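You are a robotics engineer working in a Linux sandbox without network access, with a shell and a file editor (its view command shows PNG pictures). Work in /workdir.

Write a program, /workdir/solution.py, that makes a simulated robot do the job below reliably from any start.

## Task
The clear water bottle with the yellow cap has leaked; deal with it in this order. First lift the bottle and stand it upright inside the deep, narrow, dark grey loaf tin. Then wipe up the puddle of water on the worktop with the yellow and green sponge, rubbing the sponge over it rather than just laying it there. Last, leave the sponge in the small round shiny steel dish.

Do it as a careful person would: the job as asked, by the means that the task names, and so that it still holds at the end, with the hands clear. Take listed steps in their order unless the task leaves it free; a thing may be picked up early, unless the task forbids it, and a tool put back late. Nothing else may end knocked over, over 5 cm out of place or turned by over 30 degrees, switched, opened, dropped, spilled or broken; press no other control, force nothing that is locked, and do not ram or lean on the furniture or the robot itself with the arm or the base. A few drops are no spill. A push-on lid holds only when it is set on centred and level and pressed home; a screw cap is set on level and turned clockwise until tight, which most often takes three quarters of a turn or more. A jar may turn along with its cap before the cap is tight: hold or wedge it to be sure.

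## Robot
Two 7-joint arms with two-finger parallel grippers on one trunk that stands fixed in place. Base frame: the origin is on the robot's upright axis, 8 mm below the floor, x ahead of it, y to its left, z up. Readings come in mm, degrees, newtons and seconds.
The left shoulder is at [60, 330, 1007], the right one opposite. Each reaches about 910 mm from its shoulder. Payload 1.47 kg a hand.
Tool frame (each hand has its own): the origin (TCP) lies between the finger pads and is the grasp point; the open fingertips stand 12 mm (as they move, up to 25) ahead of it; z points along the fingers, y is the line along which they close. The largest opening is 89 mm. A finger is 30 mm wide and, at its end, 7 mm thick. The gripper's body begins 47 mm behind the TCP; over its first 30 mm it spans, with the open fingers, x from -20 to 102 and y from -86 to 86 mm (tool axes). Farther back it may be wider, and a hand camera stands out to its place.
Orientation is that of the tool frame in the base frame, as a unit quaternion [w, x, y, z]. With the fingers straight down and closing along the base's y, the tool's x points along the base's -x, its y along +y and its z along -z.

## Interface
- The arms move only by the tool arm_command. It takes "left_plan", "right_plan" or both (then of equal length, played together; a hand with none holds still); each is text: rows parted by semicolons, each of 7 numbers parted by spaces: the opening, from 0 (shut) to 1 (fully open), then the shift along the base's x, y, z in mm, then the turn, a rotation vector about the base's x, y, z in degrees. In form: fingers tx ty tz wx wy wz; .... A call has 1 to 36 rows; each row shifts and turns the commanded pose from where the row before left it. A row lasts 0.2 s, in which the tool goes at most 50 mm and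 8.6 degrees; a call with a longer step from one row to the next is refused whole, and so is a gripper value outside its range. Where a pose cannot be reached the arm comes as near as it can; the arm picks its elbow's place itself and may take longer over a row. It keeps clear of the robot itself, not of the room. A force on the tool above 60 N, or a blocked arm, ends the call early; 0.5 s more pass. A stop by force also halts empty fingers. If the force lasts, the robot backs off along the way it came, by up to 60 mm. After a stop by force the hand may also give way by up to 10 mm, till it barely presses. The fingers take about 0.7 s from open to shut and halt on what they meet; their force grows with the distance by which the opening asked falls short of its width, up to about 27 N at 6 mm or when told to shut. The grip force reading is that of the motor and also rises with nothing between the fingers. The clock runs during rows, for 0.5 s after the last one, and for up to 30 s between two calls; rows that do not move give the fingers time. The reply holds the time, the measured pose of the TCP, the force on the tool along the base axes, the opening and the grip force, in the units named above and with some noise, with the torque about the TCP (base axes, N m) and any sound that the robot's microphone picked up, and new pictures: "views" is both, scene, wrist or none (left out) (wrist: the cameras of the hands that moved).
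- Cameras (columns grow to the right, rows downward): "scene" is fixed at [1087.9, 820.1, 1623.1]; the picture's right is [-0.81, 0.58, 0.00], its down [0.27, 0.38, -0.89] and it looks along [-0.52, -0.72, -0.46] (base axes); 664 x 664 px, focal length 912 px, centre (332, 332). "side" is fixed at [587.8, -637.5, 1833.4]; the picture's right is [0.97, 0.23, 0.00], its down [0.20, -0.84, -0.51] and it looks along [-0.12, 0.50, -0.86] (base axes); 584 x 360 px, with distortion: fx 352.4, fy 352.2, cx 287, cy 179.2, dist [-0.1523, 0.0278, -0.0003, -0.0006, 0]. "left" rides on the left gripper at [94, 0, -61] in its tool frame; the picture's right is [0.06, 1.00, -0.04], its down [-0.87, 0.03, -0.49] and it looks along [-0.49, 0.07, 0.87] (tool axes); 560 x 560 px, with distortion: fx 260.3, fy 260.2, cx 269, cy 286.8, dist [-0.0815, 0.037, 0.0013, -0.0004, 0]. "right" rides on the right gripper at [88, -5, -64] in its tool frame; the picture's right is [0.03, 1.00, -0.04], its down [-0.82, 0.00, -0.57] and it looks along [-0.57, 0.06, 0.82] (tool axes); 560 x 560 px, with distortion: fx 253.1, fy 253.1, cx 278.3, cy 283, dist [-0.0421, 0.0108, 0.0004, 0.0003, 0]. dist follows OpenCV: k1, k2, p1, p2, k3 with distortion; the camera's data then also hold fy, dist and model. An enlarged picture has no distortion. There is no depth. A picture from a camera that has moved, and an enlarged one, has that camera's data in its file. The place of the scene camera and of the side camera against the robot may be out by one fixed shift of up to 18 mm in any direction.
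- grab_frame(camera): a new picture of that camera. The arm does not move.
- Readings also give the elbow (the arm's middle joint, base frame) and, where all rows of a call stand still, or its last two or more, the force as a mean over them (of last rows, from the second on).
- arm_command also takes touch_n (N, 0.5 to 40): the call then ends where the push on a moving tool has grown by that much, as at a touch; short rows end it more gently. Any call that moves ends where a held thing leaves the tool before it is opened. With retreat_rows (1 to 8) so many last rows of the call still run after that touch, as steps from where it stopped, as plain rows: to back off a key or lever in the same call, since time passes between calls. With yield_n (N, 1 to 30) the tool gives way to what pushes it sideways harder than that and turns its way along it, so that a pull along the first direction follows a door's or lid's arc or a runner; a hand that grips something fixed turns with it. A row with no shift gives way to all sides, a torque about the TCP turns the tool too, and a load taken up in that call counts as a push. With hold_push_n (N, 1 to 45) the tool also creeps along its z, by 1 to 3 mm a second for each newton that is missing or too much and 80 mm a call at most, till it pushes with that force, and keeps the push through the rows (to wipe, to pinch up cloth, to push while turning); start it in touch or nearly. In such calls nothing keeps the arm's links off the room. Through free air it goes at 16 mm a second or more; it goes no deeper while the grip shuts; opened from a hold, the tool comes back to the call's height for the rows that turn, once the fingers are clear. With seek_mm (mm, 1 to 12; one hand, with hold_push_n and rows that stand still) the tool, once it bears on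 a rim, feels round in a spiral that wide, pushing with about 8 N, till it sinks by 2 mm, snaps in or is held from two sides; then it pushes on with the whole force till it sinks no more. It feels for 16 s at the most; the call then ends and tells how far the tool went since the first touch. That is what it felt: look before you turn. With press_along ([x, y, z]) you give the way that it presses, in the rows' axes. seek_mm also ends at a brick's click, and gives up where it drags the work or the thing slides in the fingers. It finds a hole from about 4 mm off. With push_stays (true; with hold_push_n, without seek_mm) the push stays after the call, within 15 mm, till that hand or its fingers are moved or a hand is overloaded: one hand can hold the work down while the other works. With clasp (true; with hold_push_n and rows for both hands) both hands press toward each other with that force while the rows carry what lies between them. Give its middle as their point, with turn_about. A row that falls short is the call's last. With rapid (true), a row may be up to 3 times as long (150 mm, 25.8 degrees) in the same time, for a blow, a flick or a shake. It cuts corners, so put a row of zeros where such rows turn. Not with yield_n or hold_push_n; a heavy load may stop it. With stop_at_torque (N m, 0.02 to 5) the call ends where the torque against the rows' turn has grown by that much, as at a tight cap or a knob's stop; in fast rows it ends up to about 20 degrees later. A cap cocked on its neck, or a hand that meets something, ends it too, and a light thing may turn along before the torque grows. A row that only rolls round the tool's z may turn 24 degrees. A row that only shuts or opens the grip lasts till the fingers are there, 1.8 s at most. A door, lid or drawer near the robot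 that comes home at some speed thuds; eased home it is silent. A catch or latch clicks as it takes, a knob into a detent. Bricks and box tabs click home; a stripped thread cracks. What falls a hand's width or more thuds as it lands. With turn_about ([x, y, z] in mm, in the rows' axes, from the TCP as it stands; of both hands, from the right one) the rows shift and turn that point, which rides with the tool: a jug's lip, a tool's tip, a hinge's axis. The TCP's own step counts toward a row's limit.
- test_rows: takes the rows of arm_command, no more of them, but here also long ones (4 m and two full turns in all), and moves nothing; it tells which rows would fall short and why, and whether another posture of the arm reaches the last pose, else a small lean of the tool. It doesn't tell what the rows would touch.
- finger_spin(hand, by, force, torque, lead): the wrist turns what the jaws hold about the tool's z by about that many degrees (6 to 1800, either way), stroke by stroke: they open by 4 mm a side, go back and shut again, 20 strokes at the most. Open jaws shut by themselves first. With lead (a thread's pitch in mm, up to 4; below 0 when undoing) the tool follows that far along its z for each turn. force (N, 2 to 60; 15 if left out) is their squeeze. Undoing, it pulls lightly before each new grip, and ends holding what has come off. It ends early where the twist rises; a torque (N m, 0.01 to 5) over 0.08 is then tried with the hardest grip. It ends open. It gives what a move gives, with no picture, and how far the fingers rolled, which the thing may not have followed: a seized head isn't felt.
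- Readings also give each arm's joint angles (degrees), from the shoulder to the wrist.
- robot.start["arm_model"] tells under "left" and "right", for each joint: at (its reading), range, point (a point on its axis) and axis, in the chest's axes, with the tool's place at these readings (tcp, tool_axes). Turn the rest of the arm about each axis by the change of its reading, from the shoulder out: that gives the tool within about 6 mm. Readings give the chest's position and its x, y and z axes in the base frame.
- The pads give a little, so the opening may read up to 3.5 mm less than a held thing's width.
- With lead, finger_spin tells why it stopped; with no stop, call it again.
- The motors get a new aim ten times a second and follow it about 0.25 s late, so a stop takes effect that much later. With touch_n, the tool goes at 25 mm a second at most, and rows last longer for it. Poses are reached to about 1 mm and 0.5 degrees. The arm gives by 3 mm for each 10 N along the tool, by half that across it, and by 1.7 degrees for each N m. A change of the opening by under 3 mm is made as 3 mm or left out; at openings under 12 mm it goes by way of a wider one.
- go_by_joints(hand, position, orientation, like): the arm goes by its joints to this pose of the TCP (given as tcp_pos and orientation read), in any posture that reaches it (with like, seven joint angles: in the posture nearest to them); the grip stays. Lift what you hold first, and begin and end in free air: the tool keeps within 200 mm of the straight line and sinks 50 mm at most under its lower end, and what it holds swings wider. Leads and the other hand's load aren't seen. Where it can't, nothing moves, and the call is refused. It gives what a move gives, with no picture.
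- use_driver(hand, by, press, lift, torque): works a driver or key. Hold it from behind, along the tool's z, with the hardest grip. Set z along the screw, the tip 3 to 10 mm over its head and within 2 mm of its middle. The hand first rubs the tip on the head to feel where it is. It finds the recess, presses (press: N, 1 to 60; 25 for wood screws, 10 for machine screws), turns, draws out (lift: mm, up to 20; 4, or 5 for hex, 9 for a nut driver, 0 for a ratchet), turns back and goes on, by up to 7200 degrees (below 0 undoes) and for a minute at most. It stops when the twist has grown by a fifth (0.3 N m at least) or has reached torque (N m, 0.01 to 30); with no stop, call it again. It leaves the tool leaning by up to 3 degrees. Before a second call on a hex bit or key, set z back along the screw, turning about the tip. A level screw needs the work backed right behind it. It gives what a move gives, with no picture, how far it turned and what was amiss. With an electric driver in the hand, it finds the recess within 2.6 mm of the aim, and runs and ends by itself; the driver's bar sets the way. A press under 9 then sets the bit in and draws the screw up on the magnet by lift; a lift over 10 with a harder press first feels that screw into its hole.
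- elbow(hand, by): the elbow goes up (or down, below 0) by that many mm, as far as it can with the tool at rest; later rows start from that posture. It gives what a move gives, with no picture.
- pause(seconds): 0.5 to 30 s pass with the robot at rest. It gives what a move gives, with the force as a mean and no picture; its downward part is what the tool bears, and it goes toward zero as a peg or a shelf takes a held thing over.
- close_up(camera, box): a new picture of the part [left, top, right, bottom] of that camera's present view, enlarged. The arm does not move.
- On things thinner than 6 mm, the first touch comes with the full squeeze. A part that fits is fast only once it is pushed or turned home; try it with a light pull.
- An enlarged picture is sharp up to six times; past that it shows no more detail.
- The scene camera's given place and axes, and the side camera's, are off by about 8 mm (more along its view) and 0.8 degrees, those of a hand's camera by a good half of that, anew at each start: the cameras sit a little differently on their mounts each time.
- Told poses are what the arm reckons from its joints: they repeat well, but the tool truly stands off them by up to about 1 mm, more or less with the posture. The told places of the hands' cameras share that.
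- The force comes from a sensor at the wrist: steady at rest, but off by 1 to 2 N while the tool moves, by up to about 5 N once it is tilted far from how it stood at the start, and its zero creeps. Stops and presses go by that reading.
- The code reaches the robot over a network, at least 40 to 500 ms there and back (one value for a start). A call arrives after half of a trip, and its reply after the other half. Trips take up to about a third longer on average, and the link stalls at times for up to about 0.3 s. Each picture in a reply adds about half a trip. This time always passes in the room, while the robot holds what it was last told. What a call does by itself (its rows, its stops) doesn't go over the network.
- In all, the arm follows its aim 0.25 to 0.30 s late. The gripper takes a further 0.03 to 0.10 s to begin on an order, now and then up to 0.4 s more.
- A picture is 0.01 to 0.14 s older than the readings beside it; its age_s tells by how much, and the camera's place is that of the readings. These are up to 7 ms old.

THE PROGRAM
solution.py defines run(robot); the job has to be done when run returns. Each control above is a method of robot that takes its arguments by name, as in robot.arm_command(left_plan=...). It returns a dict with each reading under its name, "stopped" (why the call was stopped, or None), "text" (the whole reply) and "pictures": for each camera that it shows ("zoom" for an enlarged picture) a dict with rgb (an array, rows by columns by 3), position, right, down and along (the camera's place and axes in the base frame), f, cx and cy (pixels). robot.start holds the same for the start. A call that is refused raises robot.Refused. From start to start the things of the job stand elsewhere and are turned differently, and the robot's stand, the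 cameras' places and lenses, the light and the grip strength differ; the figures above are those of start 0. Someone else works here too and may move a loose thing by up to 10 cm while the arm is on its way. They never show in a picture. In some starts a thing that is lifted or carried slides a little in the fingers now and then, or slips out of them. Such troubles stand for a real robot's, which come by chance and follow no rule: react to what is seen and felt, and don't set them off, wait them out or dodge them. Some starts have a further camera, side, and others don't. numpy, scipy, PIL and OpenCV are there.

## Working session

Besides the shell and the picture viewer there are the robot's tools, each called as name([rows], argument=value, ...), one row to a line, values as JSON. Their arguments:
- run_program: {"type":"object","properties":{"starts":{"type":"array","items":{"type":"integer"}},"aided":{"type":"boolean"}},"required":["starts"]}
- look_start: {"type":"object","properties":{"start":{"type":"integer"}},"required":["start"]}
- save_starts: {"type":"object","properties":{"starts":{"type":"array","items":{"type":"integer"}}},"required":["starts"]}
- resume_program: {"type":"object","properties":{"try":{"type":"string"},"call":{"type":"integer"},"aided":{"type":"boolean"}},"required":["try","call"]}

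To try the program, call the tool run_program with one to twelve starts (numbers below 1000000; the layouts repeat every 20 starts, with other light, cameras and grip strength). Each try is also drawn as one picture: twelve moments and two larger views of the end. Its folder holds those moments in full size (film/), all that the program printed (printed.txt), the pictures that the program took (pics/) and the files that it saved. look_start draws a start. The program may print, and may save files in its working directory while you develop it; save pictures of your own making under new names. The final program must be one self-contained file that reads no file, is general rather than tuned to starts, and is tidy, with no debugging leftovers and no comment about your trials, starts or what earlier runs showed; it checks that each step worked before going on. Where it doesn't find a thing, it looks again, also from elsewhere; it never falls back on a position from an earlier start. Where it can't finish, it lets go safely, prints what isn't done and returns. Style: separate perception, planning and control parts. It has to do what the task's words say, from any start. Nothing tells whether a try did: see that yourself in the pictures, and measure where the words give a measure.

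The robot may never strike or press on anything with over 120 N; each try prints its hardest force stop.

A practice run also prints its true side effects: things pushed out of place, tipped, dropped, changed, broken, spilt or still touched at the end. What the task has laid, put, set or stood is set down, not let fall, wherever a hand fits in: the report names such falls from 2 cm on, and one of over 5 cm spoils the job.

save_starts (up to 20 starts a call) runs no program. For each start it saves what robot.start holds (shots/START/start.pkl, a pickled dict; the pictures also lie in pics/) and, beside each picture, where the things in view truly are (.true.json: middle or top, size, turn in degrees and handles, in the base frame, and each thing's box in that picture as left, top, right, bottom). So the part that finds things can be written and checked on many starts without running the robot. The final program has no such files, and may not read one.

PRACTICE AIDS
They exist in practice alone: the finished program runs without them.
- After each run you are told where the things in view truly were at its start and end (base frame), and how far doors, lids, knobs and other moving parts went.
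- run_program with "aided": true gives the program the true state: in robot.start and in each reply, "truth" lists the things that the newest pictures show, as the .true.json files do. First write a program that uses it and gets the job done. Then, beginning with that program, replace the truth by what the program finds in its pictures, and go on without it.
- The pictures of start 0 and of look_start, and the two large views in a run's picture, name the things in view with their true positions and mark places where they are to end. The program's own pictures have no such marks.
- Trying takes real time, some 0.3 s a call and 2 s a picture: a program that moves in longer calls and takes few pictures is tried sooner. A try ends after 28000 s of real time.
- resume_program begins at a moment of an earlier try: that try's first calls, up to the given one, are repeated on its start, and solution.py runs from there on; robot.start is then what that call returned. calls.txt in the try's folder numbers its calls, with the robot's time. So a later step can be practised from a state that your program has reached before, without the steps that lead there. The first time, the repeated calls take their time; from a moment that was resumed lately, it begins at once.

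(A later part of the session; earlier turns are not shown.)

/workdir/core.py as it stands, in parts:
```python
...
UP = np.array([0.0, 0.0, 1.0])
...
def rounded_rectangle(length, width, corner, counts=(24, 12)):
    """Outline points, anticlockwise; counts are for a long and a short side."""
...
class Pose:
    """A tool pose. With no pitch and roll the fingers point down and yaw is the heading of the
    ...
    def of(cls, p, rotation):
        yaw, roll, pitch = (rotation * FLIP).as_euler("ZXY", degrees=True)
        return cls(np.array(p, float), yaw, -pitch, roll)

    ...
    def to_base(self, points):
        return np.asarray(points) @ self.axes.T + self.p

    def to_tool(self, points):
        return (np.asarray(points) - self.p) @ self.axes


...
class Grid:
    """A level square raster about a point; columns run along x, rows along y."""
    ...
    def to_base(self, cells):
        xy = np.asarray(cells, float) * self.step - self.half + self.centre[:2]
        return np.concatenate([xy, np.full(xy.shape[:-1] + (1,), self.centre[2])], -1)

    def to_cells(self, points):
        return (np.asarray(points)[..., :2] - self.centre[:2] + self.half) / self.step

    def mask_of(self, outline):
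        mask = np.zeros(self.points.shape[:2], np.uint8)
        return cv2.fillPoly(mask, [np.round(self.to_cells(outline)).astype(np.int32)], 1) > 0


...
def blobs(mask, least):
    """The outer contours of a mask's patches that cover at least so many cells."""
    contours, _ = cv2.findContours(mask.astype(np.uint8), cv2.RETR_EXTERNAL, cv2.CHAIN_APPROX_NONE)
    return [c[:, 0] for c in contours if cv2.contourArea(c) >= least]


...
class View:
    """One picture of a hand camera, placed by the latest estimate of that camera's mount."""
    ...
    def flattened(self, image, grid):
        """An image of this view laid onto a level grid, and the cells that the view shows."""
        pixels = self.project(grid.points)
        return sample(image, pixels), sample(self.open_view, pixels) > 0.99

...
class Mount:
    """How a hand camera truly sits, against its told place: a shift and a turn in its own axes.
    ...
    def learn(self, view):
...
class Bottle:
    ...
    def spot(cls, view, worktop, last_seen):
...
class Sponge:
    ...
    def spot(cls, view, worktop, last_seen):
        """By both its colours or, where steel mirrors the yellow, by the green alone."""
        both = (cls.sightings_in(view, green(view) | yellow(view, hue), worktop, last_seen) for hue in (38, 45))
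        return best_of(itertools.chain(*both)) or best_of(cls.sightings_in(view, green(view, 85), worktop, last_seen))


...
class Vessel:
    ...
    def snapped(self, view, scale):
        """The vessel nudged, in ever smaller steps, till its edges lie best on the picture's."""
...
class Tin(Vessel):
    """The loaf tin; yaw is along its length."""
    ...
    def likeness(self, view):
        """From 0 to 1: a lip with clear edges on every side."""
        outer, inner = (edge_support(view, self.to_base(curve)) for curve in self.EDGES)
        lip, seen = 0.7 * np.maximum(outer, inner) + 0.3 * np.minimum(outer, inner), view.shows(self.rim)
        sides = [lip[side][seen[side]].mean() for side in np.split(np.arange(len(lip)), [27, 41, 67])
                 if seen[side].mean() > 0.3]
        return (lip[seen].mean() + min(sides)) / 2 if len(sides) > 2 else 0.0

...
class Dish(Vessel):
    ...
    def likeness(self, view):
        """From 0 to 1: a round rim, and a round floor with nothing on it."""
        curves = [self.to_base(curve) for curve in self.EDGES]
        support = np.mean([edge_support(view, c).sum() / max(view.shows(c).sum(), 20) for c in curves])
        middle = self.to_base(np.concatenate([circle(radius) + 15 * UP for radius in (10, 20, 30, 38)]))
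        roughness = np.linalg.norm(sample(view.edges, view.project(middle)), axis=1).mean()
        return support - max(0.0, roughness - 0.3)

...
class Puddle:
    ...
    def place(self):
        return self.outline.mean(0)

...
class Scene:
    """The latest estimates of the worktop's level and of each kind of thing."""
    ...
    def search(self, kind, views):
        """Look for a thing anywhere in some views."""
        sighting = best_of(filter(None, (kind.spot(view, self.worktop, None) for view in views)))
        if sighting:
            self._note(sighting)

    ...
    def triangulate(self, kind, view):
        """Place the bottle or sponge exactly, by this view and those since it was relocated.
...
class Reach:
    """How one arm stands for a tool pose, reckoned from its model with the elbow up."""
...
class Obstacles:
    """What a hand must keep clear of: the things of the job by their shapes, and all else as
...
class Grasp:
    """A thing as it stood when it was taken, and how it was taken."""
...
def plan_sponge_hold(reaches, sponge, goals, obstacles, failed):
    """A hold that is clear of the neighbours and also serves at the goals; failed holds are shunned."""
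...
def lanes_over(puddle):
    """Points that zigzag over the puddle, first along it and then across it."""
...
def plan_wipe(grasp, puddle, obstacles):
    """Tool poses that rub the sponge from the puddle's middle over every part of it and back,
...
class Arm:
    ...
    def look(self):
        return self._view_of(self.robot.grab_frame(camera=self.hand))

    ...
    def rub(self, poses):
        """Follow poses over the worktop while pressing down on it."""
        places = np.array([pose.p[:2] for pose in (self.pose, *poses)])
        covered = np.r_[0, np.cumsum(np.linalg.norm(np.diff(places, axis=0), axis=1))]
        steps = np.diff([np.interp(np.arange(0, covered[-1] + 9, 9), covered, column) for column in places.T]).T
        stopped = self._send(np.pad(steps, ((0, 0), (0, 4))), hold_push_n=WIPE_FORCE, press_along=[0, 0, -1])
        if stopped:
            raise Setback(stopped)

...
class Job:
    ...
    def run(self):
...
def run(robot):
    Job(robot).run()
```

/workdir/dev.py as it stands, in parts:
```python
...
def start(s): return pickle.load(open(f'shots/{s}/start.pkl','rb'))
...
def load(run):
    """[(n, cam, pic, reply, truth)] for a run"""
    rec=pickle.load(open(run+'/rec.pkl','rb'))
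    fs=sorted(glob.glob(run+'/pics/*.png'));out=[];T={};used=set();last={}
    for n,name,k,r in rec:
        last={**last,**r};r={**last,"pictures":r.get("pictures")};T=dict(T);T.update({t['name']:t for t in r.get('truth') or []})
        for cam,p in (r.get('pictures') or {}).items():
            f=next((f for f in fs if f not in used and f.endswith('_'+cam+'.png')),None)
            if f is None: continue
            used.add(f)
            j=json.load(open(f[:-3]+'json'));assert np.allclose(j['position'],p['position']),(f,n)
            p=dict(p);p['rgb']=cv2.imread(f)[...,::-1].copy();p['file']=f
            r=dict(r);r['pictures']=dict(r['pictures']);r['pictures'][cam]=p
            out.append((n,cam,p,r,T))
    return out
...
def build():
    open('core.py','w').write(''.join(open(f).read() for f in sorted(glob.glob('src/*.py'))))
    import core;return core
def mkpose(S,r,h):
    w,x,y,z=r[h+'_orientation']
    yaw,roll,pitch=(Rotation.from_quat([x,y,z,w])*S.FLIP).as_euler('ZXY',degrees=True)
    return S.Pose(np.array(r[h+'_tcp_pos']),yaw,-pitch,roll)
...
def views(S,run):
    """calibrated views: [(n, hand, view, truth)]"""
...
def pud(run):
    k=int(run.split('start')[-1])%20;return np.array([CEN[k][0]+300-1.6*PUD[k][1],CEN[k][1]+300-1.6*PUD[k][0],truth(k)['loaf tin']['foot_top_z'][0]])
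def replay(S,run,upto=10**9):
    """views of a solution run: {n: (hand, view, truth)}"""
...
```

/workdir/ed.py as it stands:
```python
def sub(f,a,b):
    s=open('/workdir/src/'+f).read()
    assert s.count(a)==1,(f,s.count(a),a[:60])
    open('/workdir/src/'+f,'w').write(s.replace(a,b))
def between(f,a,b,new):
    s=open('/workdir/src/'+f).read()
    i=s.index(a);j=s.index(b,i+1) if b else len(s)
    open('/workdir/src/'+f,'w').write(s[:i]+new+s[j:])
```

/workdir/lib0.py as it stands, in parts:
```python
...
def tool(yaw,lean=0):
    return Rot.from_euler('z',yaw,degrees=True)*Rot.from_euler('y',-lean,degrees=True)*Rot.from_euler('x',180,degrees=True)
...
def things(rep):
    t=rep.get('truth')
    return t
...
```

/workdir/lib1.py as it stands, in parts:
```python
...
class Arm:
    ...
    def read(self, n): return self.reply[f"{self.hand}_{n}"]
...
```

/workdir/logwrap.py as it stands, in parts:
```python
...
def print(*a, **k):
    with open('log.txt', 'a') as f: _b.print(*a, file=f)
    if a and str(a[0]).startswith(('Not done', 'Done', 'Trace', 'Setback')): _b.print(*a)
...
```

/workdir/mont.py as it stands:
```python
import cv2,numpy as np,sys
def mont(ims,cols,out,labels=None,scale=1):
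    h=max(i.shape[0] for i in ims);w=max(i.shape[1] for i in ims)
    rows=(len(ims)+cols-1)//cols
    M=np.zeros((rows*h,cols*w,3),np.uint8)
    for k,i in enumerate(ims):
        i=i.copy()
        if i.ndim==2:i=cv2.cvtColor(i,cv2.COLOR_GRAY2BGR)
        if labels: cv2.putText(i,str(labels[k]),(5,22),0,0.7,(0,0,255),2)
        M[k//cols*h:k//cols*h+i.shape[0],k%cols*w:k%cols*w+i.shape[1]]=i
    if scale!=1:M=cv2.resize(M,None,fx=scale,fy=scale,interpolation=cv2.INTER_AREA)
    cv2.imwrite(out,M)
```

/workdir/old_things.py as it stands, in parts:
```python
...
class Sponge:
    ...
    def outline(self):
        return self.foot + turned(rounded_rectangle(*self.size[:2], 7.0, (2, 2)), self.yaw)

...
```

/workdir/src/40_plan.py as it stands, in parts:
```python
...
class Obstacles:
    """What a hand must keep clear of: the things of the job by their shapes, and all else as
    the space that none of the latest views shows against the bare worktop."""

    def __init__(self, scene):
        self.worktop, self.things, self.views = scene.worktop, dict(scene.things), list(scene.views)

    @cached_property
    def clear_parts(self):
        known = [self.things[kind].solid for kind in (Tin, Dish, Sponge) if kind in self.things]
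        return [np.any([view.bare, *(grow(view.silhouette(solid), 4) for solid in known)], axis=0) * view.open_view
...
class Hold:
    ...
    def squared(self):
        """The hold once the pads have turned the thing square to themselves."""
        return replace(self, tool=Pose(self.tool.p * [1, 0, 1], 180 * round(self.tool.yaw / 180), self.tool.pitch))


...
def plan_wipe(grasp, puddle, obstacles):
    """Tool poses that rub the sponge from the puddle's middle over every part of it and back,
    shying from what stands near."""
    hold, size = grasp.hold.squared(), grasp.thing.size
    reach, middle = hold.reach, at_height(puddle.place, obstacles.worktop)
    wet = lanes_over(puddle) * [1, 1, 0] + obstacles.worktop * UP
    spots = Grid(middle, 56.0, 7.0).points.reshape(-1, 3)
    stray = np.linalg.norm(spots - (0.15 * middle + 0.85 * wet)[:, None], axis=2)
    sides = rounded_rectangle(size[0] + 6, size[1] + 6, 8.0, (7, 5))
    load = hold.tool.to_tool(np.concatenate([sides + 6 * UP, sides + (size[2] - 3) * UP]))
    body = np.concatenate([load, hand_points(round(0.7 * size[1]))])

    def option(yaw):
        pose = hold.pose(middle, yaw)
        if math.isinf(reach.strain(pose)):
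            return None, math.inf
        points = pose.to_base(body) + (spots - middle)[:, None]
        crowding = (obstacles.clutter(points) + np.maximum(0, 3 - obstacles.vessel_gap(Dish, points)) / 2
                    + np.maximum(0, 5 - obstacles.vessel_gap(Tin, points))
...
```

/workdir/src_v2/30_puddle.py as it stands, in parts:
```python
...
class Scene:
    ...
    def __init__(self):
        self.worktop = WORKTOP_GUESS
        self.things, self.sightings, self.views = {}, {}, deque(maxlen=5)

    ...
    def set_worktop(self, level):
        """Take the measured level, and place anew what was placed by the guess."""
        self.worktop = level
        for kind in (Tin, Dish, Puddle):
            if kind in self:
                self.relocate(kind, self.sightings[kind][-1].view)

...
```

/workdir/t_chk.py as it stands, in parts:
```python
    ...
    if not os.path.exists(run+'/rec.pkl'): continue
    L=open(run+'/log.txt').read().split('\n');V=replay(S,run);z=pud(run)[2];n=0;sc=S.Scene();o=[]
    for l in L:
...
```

View /workdir/v/a.png

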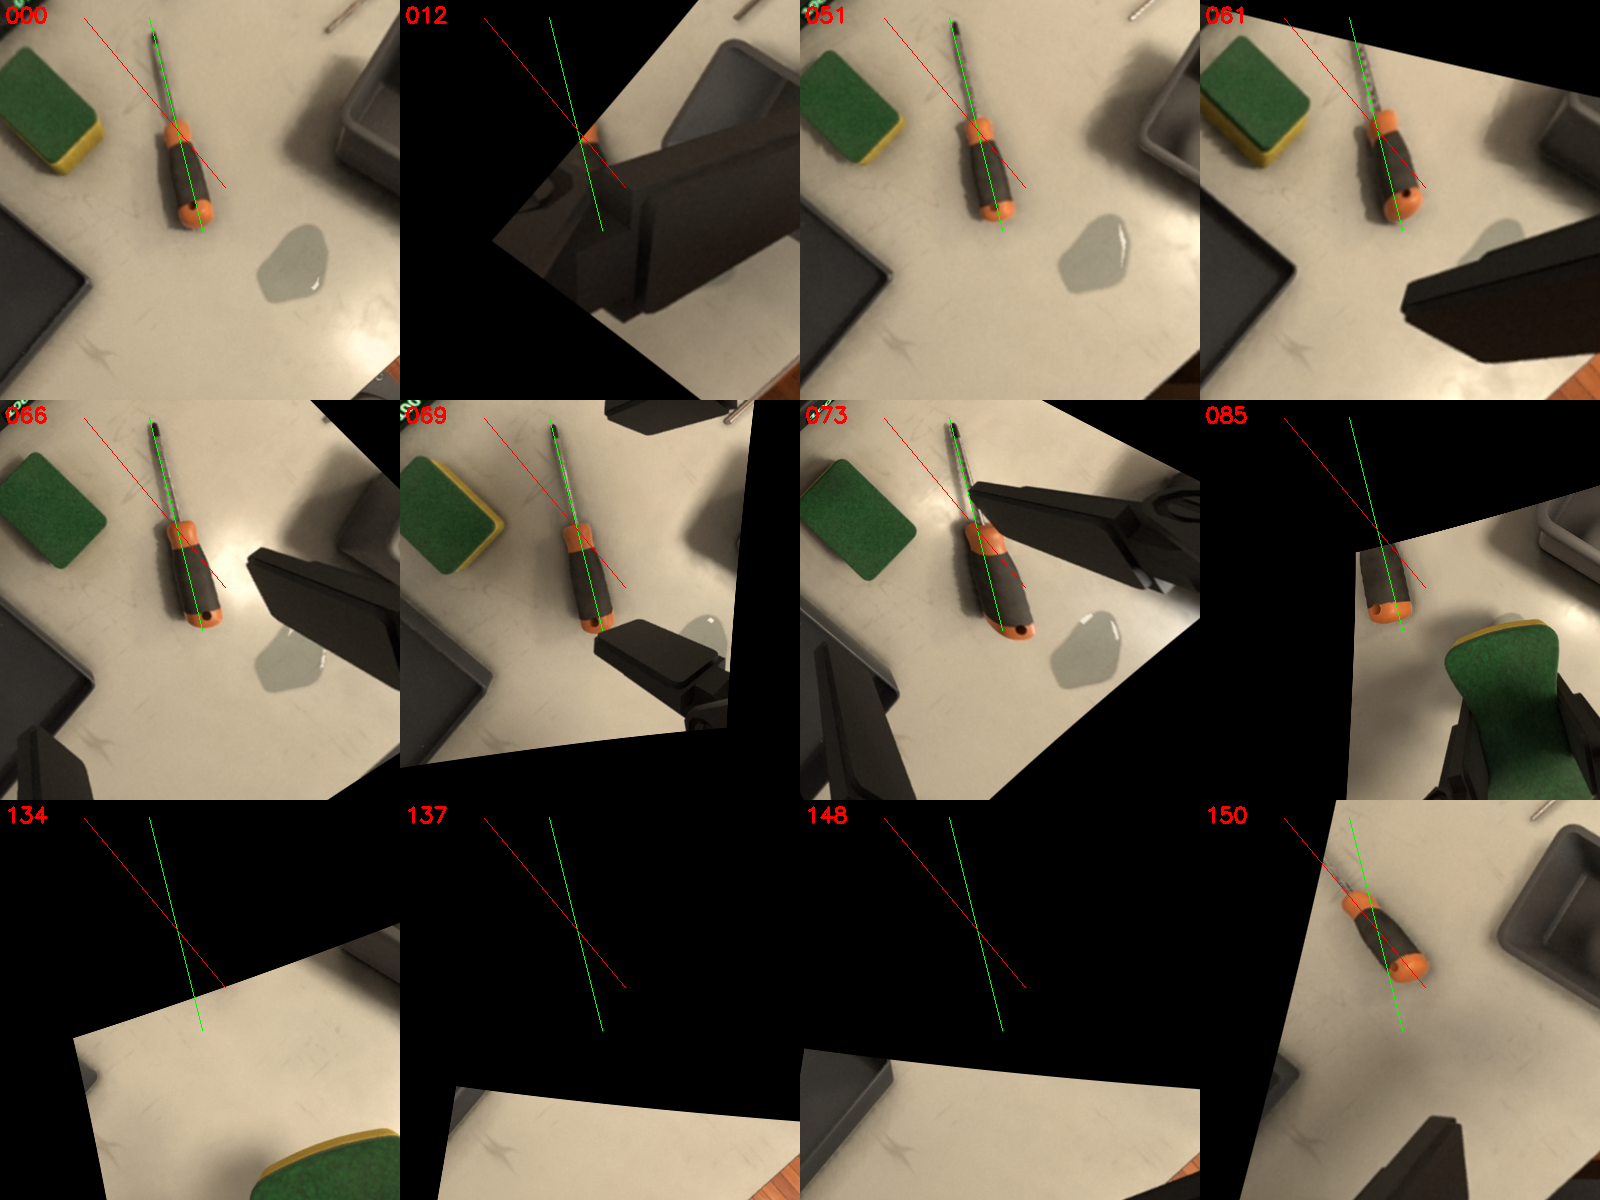

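save_starts(starts=[104,119])

```text
shots/104: start.pkl, pics/000_scene.true.json, pics/000_right.true.json, pics/000_left.true.json, pics/000_side.true.json
shots/119: start.pkl, pics/000_scene.true.json, pics/000_right.true.json, pics/000_left.true.json, pics/000_side.true.json
```

```bash
cd /workdir && export OMP_NUM_THREADS=1 OPENBLAS_NUM_THREADS=1 && cat >> dev.py <<'E'
def bare_replay(S,run,closed=()):
    """views of a run without rec.pkl; needs shots/<start>"""
    st=start(int(run.split('start')[-1]));M={h:S.Mount() for h in('left','right')};out={}
    for f in sorted(glob.glob(run+'/pics/*.png')):
        n,h=os.path.basename(f)[:-4].split('_');n=int(n)
        if h not in M: continue
        q=mkpose(S,st,h);p0=st['pictures'][h];A=np.array([p0[k] for k in('right','down','along')])@q.axes;c=q.to_tool(p0['position'])
        p=json.load(open(f[:-3]+'json'));p['rgb']=cv2.imread(f)[...,::-1].copy()
        R=Rotation.from_matrix(np.array([p[k] for k in('right','down','along')]).T@A)
        t=S.Pose.of(np.array(p['position'])-R.apply(c),R)
        v=S.View(p,t,88.8 if n not in closed else 42,M[h])
        if n not in closed and len(M[h].views)<7: M[h].learn(v)
        out[n if n else h]=v
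    return out
E
rm -f v/a.png; python - <<'E'
from dev import *
S=build();V=bare_replay(S,'runs/013_start104');ims=[]
last=None
for n,z in ((9,914),(12,914),(51,914),(51,921),(51,920),(51,922)):
    s=S.Puddle.spot(V[n],z,last if n>20 else None)
    if s:
        last=s.thing;print(n,z,s.thing.place,np.ptp(s.thing.outline,axis=0),s.merit,len(S.lanes_over(s.thing)))
        im=V[n].rgb[...,::-1].copy();cv2.polylines(im,[s.outline.astype(np.int32)],True,(0,0,255));ims.append(im)
mont(ims,3,'v/a.png',list(range(6)))
E
```

```text
9 914 [380.  445.5 914. ] [80. 74.  0.] 0.045786344 219
51 914 [379.5 442.9 914. ] [80. 70.  0.] 0.04955407 202
51 921 [380.  443.9 921. ] [78. 70.  0.] 0.050101966 196
51 920 [380.  443.2 920. ] [80. 70.  0.] 0.050473962 201
51 922 [380.6 443.5 922. ] [78. 70.  0.] 0.050265152 205
```

```bash
cd /workdir && export OMP_NUM_THREADS=1 OPENBLAS_NUM_THREADS=1 && rm -f v/a.png; cat > t_w104.py <<'E'
from dev import *
S=build();V=bare_replay(S,'runs/013_start104');st=start(104)
sc=S.Scene();sc.worktop=921
sc.search(S.Puddle,[V[51]]);sc.search(S.Dish,[V[63]]);sc.search(S.Tin,[V[20]]);sc.search(S.Bottle,[V[48]]);sc.search(S.Sponge,[V[66]]);sc.triangulate(S.Sponge,V[69]);print(sc[S.Sponge]);sc.triangulate(S.Sponge,V[73])
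for n in(61,63,66,69,73): sc.views.append(V[n])
ob=S.Obstacles(sc);R=[S.Reach(st,'left')];print({k.__name__:v.place for k,v in sc.things.items()})
h=S.plan_sponge_hold(R,sc[S.Sponge],[sc[S.Puddle].place,sc[S.Dish].place],ob,[]);g=S.Grasp(sc[S.Sponge],h)
w=S.plan_wipe(g,sc[S.Puddle],ob);P=np.array([q.p for q in w]);print(w[0].yaw,np.ptp(P,axis=0),np.linalg.norm(np.diff(P,axis=0),axis=1).sum())
G=S.Grid(sc[S.Puddle].place+6*S.UP,140,.5);ims=[]
for v,part in zip(ob.views,ob.clear_parts):
    im=v.flattened(v.rgb,G)[0][...,::-1].copy();im[v.flattened(part,G)[0]<.5,2]=255;ims.append(im)
im=V[51].flattened(V[51].rgb,G)[0][...,::-1].copy();cv2.polylines(im,[G.to_cells(P).astype(np.int32)],False,(0,0,255));ims.append(im)
mont(ims,3,'v/a.png',[61,63,66,69,73,'path'])
E
python t_w104.py
```

```text
Sponge(place=array([523. , 689.4, 919.7]), yaw=np.float64(46.28277172623351), size=array([94.3, 63.9, 32.1]), tilt=(0.0, 0.0))
{'Puddle': array([380.5, 443. , 921. ]), 'Dish': array([123.1, 633.8, 921. ]), 'Tin': array([479.9, 294.4, 921. ]), 'Sponge': array([523.1, 689.3, 919.8])}
14.999999999999982 [110.1  69.8   0. ] 2801.77629022381
```

View /workdir/v/a.png

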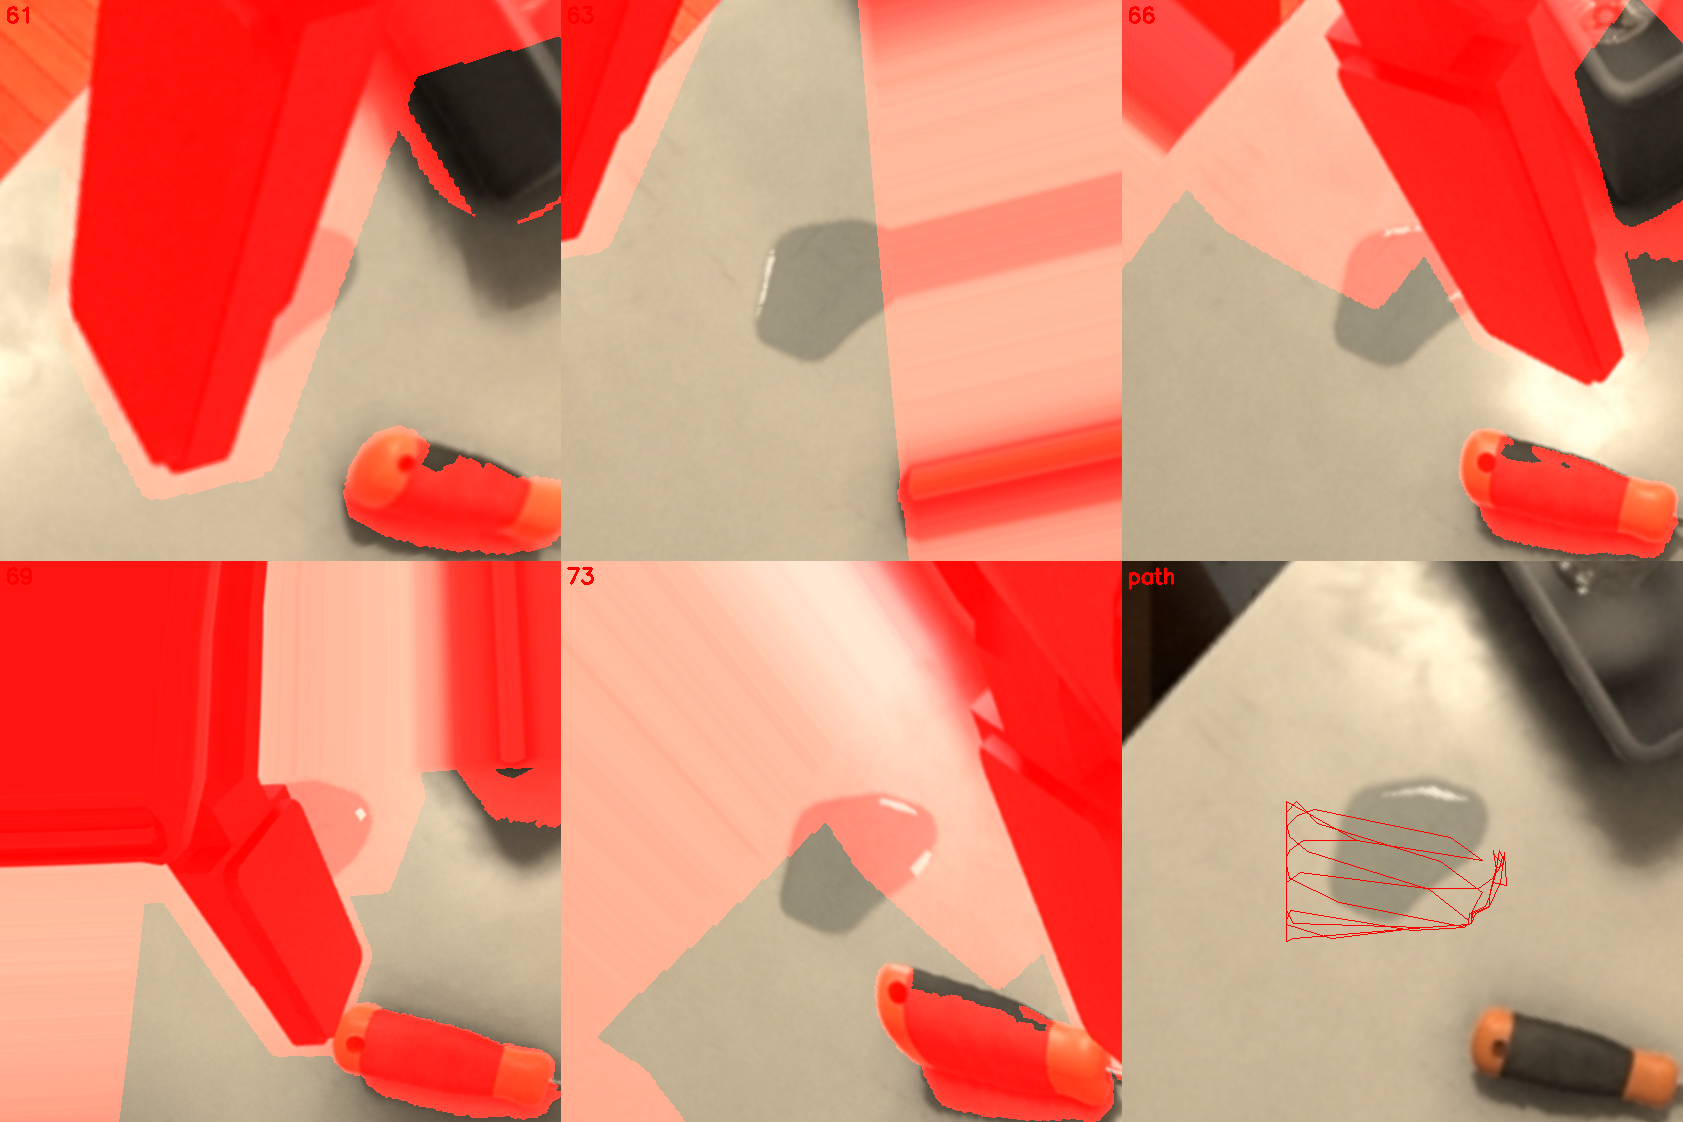

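```bash
cd /workdir && export OMP_NUM_THREADS=1 OPENBLAS_NUM_THREADS=1 && python - <<'E'
from ed import *
sub('40_plan.py','''    the space that none of the latest views shows against the bare worktop."""''','''    the space that neither the latest views nor those of the things show against the bare worktop."""''')
sub('40_plan.py','''        self.worktop, self.things, self.views = scene.worktop, dict(scene.things), list(scene.views)
''','''        self.worktop, self.things = scene.worktop, dict(scene.things)
        self.views = list({*scene.views, *(sightings[-1].view for sightings in scene.sightings.values())})
''')
sub('30_puddle.py','deque(maxlen=5)','deque(maxlen=4)')
sub('40_plan.py','''    sides = rounded_rectangle(size[0] + 6, size[1] + 6, 8.0, (7, 5))
    load = hold.tool.to_tool(np.concatenate([sides + 6 * UP, sides + (size[2] - 3) * UP]))
''','''    sides = rounded_rectangle(size[0] + 8, size[1] + 8, 8.0, (7, 5))
    rings = (1.0, size[2] - 3), (1.0, 6), (0.75, 6), (0.45, 6)
    load = hold.tool.to_tool(np.concatenate([share * sides + height * UP for share, height in rings]))
''')
E
python t_w104.py | tail -1; cat > t_wipe.py <<'E'
from dev import *
import time
S=build();ims=[];lab=[]
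for run in sys.argv[1:]:
    run='runs/'+run;L=open(run+'/log.txt').read().split('\n');ev=[];n=0
    for l in L:
        if 'hold_push' in l: break
        if 'grab_frame' in l: n=int(l.split()[1]);ev.append((n,None,None))
        w=l.split()
        if len(w)>2 and w[0] in('relocate','triangulate') and w[2]=='True' and ev[-1][1] is None: ev.append((n,w[0],w[1]))
    V=replay(S,run,n);T=V[n][2];sc=S.Scene();sc.worktop=T['loaf tin']['foot_top_z'][0]
    rec=pickle.load(open(run+'/rec.pkl','rb'));st=rec[0][3]
    for m,a,k in ev:
        if a is None: continue
        k=getattr(S,k);sc.views.append(V[m][1])
        sc.search(k,[V[m][1]]) if a=='relocate' else sc.triangulate(k,V[m][1])
    if S.Puddle not in sc or S.Dish not in sc: print(run,'skip');continue
    ob=S.Obstacles(sc);R=[S.Reach(st,h) for h in('left','right')];t0=time.process_time()
    h=S.plan_sponge_hold(R,sc[S.Sponge],[sc[S.Puddle].place,sc[S.Dish].place],ob,[]);g=S.Grasp(sc[S.Sponge],h);t1=time.process_time()
    w=S.plan_wipe(g,sc[S.Puddle],ob);P=np.array([q.p for q in w])
    print(run[-8:],'calls',sum('hold_push' in l for l in L),'len %.0f'%np.linalg.norm(np.diff(P,axis=0),axis=1).sum(),len(ob.views),'t %.1f %.1f'%(t1-t0,time.process_time()-t1),h.tool.yaw,h.tool.pitch,h.tool.roll)
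    v=sc.sightings[S.Puddle][-1].view;G=S.Grid(sc[S.Puddle].place,150,1.);im=v.flattened(v.rgb,G)[0][...,::-1].copy();m=np.zeros(im.shape[:2],bool)
    ft=h.squared().tool.to_tool(S.rounded_rectangle(93,64,7.))
    for q in w: m|=G.mask_of(q.to_base(ft))
    cv2.polylines(im,S.blobs(m,10),True,(255,0,0));cv2.polylines(im,[G.to_cells(np.array([q.to_base(ft).mean(0) for q in w])).astype(np.int32)],False,(0,0,255));ims.append(im);lab.append(run.split('start')[-1])
mont(ims,5,'v/a.png',lab)
E
rm -f v/a.png; python t_wipe.py 012_start60 012_start61 012_start62 012_start63 011_start44 012_start65 012_start66 011_start47 011_start28 012_start69 011_start50 010_start11 012_start72 011_start53 012_start77 011_start15 010_start16 010_start14 010_start18 010_start19
```

```text
14.999999999999982 [70.  60.9  0. ] 1557.3054500323597
_start60 calls 0 len 1605 8 t 0.8 2.3 0 10 -6
_start61 calls 15 len 1622 7 t 0.8 2.1 180 20 0
_start62 calls 13 len 1579 7 t 0.9 2.1 180 10 6
_start63 calls 15 len 1659 7 t 0.8 2.1 180 20 6
_start44 calls 0 len 1581 8 t 1.8 2.4 0 0 0
_start65 calls 15 len 1623 7 t 1.1 2.2 0 20 0
_start66 calls 15 len 1585 7 t 1.2 2.1 180 10 0
_start47 calls 0 len 1654 8 t 1.9 2.4 180 20 0
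_start28 calls 5 len 1522 7 t 0.9 2.1 180 10 0
_start69 calls 15 len 1552 7 t 1.0 2.1 180 20 0
_start50 calls 5 len 1585 8 t 1.4 2.3 0 10 0
_start11 calls 15 len 1583 7 t 0.7 2.1 180 20 6
_start72 calls 12 len 1547 7 t 0.8 2.2 0 30 0
_start53 calls 5 len 1612 8 t 1.4 2.3 0 10 0
_start77 calls 14 len 1557 7 t 0.9 2.0 180 20 0
_start15 calls 5 len 1645 7 t 1.1 2.0 0 20 0
_start16 calls 12 len 1441 7 t 1.1 2.1 180 10 0
_start14 calls 15 len 1659 7 t 1.2 2.1 180 10 0
_start18 calls 16 len 1749 7 t 1.0 2.1 180 10 0
_start19 calls 15 len 1662 7 t 0.7 2.0 0 20 -6Traceback (most recent call last):
  File "/workdir/t_w104.py", line 13, in <module>
    mont(ims,3,'v/a.png',[61,63,66,69,73,'path'])
    ~~~~^^^^^^^^^^^^^^^^^^^^^^^^^^^^^^^^^^^^^^^^^
  File "/workdir/mont.py", line 9, in mont
    if labels: cv2.putText(i,str(labels[k]),(5,22),0,0.7,(0,0,255),2)
                                 ~~~~~~^^^
IndexError: list index out of range
```

View /workdir/v/a.png

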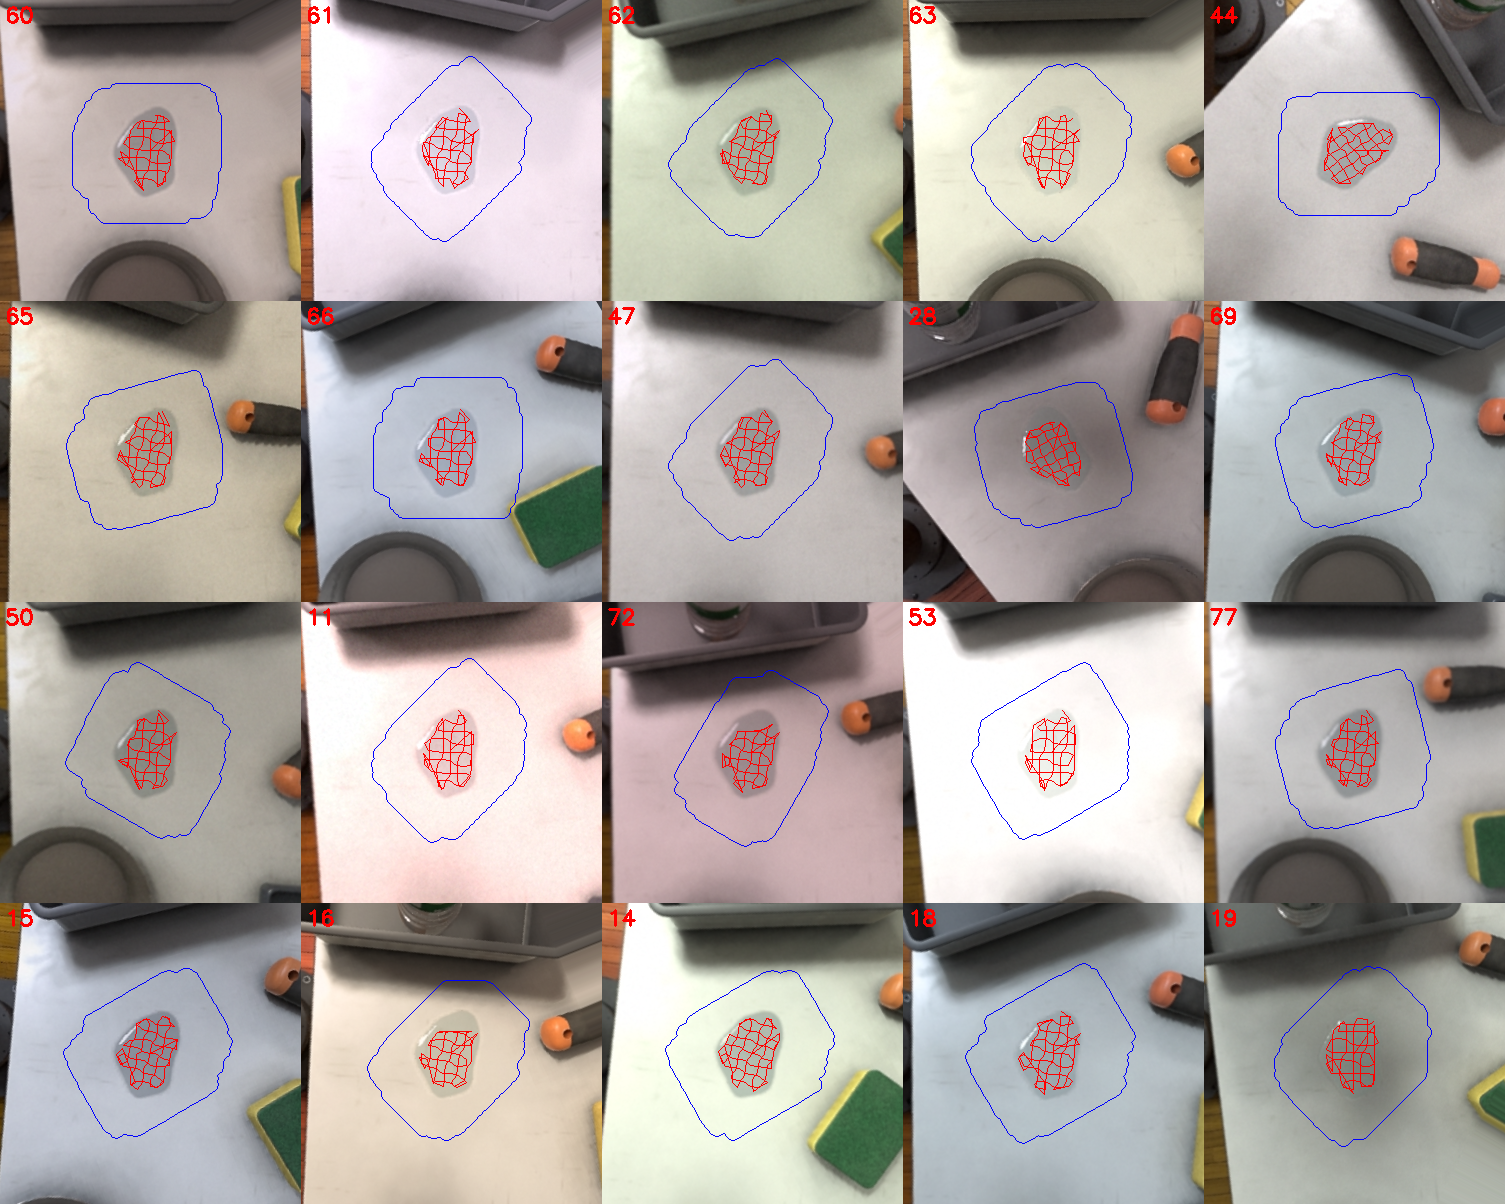

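```bash
cd /workdir && export OMP_NUM_THREADS=1 OPENBLAS_NUM_THREADS=1 && python - <<'E'
from ed import *
sub('40_plan.py','rounded_rectangle(size[0] + 8, size[1] + 8, 8.0, (7, 5))','rounded_rectangle(size[0] + 14, size[1] + 14, 10.0, (7, 5))')
E
rm -f v/a.png; python - <<'E'
from dev import *
S=build();fs=[f for f in sorted(glob.glob('runs/013_start119/pics/*.png')) if '/000' not in f]
V=bare_replay(S,'runs/013_start119',closed=range(28,200));last=None
for n,v in V.items():
    if isinstance(n,int) and n<55:
        s=S.Tin.spot(v,914,last)
        if s: last=s.thing
        print(n,v.tool.p,s and (s.thing.place,round(s.thing.yaw),round(s.thing.scale,2),round(s.merit,2)))
mont([cv2.resize(cv2.imread(f),(280,280),interpolation=cv2.INTER_AREA) for f in fs[:30]],6,'v/a.png',[os.path.basename(f)[:5] for f in fs])
E
```

```text
5 [ 419.1 -253.5 1284.5] (array([ 483.8, -180.2,  914. ]), 169, 1.01, np.float64(0.2))
9 [ 418.8  253.5 1286.4] (array([ 501.4, -113.1,  914. ]), 170, 0.97, np.float64(0.04))
12 [ 475.2   39.2 1285.7] (array([ 480.6, -185.7,  914. ]), 168, 1.01, np.float64(0.22))
16 [ 475.5  -39.  1286.6] (array([ 483.5, -179.2,  914. ]), 168, 1.01, np.float64(0.24))
19 [ 377.4 -514.1 1284.2] (array([ 482.5, -180.9,  914. ]), 169, 1.01, np.float64(0.19))
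24 [ 377.7  512.8 1286.2] None
28 [ 380.8 -212.  1182.4] (array([ 483.4, -180.3,  914. ]), 169, 1.01, np.float64(0.19))
30 [ 301.7 -442.5 1227.5] (array([ 483.4, -180.3,  914. ]), 170, 1.01, np.float64(0.21))
33 [ 271.7 -426.3 1188.4] (array([ 484.2, -180.5,  914. ]), 169, 1.01, np.float64(0.19))
35 [ 366.  -467.6 1169. ] (array([ 482. , -181.9,  914. ]), 170, 1.01, np.float64(0.16))
39 [ 380.6 -476.3 1102.9] None
43 [ 380.5 -475.6 1201.9] (array([ 482.2, -181.2,  914. ]), 169, 1.01, np.float64(0.19))
45 [ 484.5 -175.3 1201.5] None
49 [ 484.7 -175.2 1103. ] (array([ 482.2, -181.2,  914. ]), 169, 1.01, np.float64(0.16))
54 [ 400.6 -205.6 1217.4] (array([ 483.9, -180.6,  914. ]), 169, 1.01, np.float64(0.17))
```

View /workdir/v/a.png

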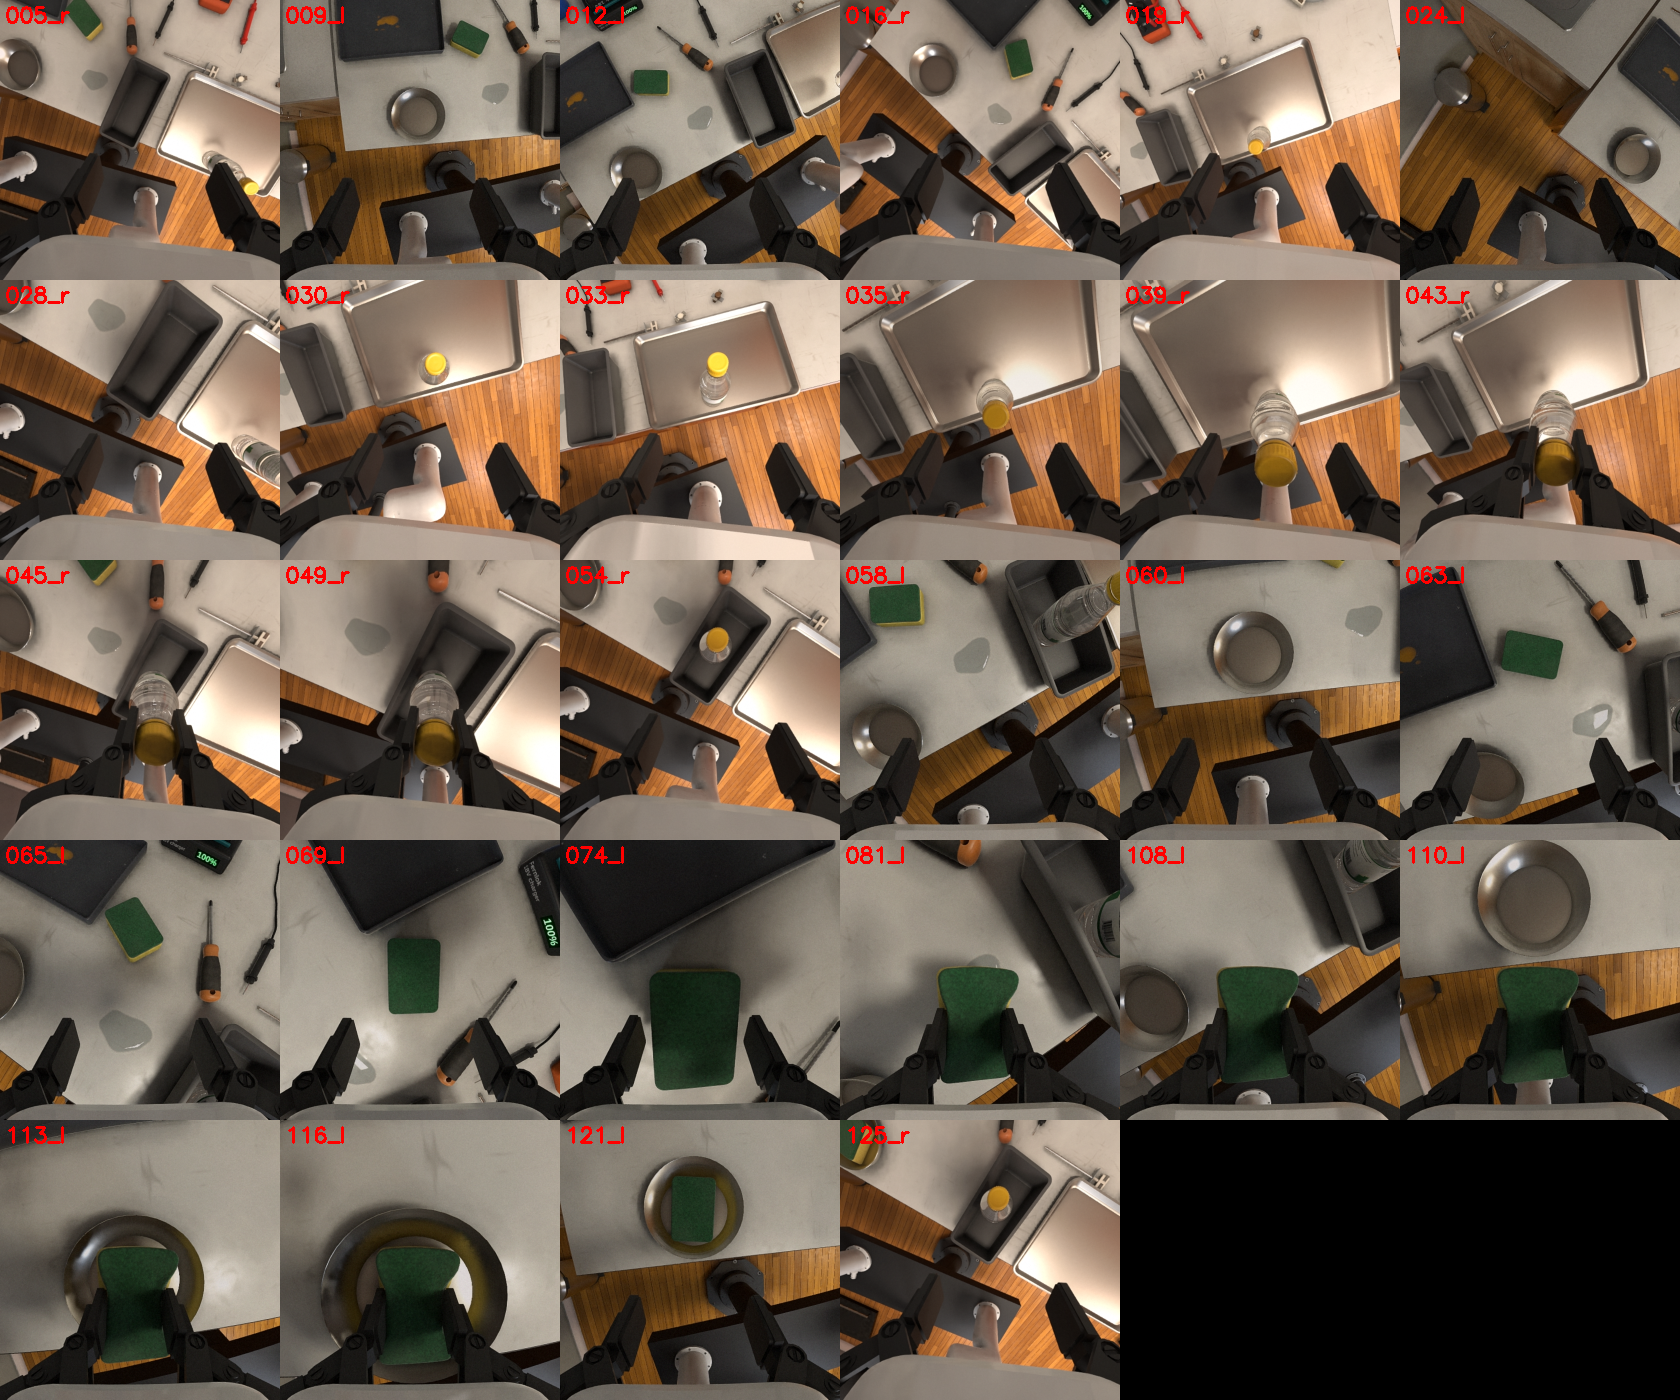

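```bash
cd /workdir && export OMP_NUM_THREADS=1 OPENBLAS_NUM_THREADS=1 && cat > t_snap.py <<'E'
from dev import *
S=build();V=bare_replay(S,'runs/013_start119',closed=range(39,200));v=V[28];rnd=np.random.default_rng(0)
last=S.Tin.spot(V[5],914,None).thing;s=S.Tin.spot(v,914,last);print(s.thing,s.merit,v.mount.shift)
for i in range(14):
    t=S.Tin(np.array([482,-181,914.])+[*rnd.normal(0,3,2),0],169+rnd.normal(0,1.5),1+rnd.normal(0,.02));r=t.snapped(v,t.scale);s=S.Tin.spot(v,914,t)
    print(t.place[:2],r.place[:2],round(r.scale,3),round(r.likeness(v),3),'| spot',s.thing.place[:2],round(s.thing.scale,3),round(s.merit+.65,3))
E
python t_snap.py
```

```text
Tin(place=array([ 483. , -181.5,  914. ]), yaw=169.25, scale=1.0146153846153847) 0.20760248810593585 [-4.1  2.1 -0.4]
[ 482.4 -181.4] [ 483.2 -181.5] 1.01 0.839 | spot [ 482.3 -181.3] 1.015 0.848
[ 480.4 -179.9] [ 482.3 -181.7] 1.014 0.836 | spot [ 482.4 -181.3] 1.015 0.854
[ 479.9 -184.8] [ 482.9 -181.3] 1.015 0.851 | spot [ 482.3 -181.2] 1.015 0.853
[ 475.  -181.7] [ 482.5 -181.7] 1.01 0.82 | spot [ 482.9 -181.5] 1.015 0.857
[ 480.4 -181.9] [ 483.  -181.7] 1.009 0.818 | spot [ 482.7 -181.5] 1.015 0.855
[ 481.6 -176.9] [ 483.1 -181.3] 1.012 0.858 | spot [ 483.1 -181. ] 1.015 0.858
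[ 484.7 -180.7] [ 482.9 -181.1] 1.012 0.853 | spot [ 482.9 -181.1] 1.012 0.853
[ 480.6 -180.3] [ 483.  -181.6] 1.014 0.85 | spot [ 483.  -181.6] 1.014 0.85
[ 481.5 -179.4] [ 482.6 -181.5] 1.012 0.844 | spot [ 482.6 -181.7] 1.015 0.846
[ 480.  -181.4] [ 482.4 -181.7] 1.013 0.837 | spot [ 482.6 -181.1] 1.015 0.859
[ 478.2 -176.5] [ 483.1 -181.4] 1.009 0.839 | spot [ 482.8 -181.1] 1.015 0.86
[ 482.8 -181.9] [ 482.9 -181.1] 1.015 0.859 | spot [ 482.9 -181.1] 1.015 0.859
[ 487.4 -177.1] [ 482.7 -181.2] 1.012 0.853 | spot [ 482.7 -181.2] 1.012 0.853
[ 482. -179.] [ 484.7 -175.4] 1.008 0.8 | spot [ 482.2 -181.5] 1.015 0.85
```

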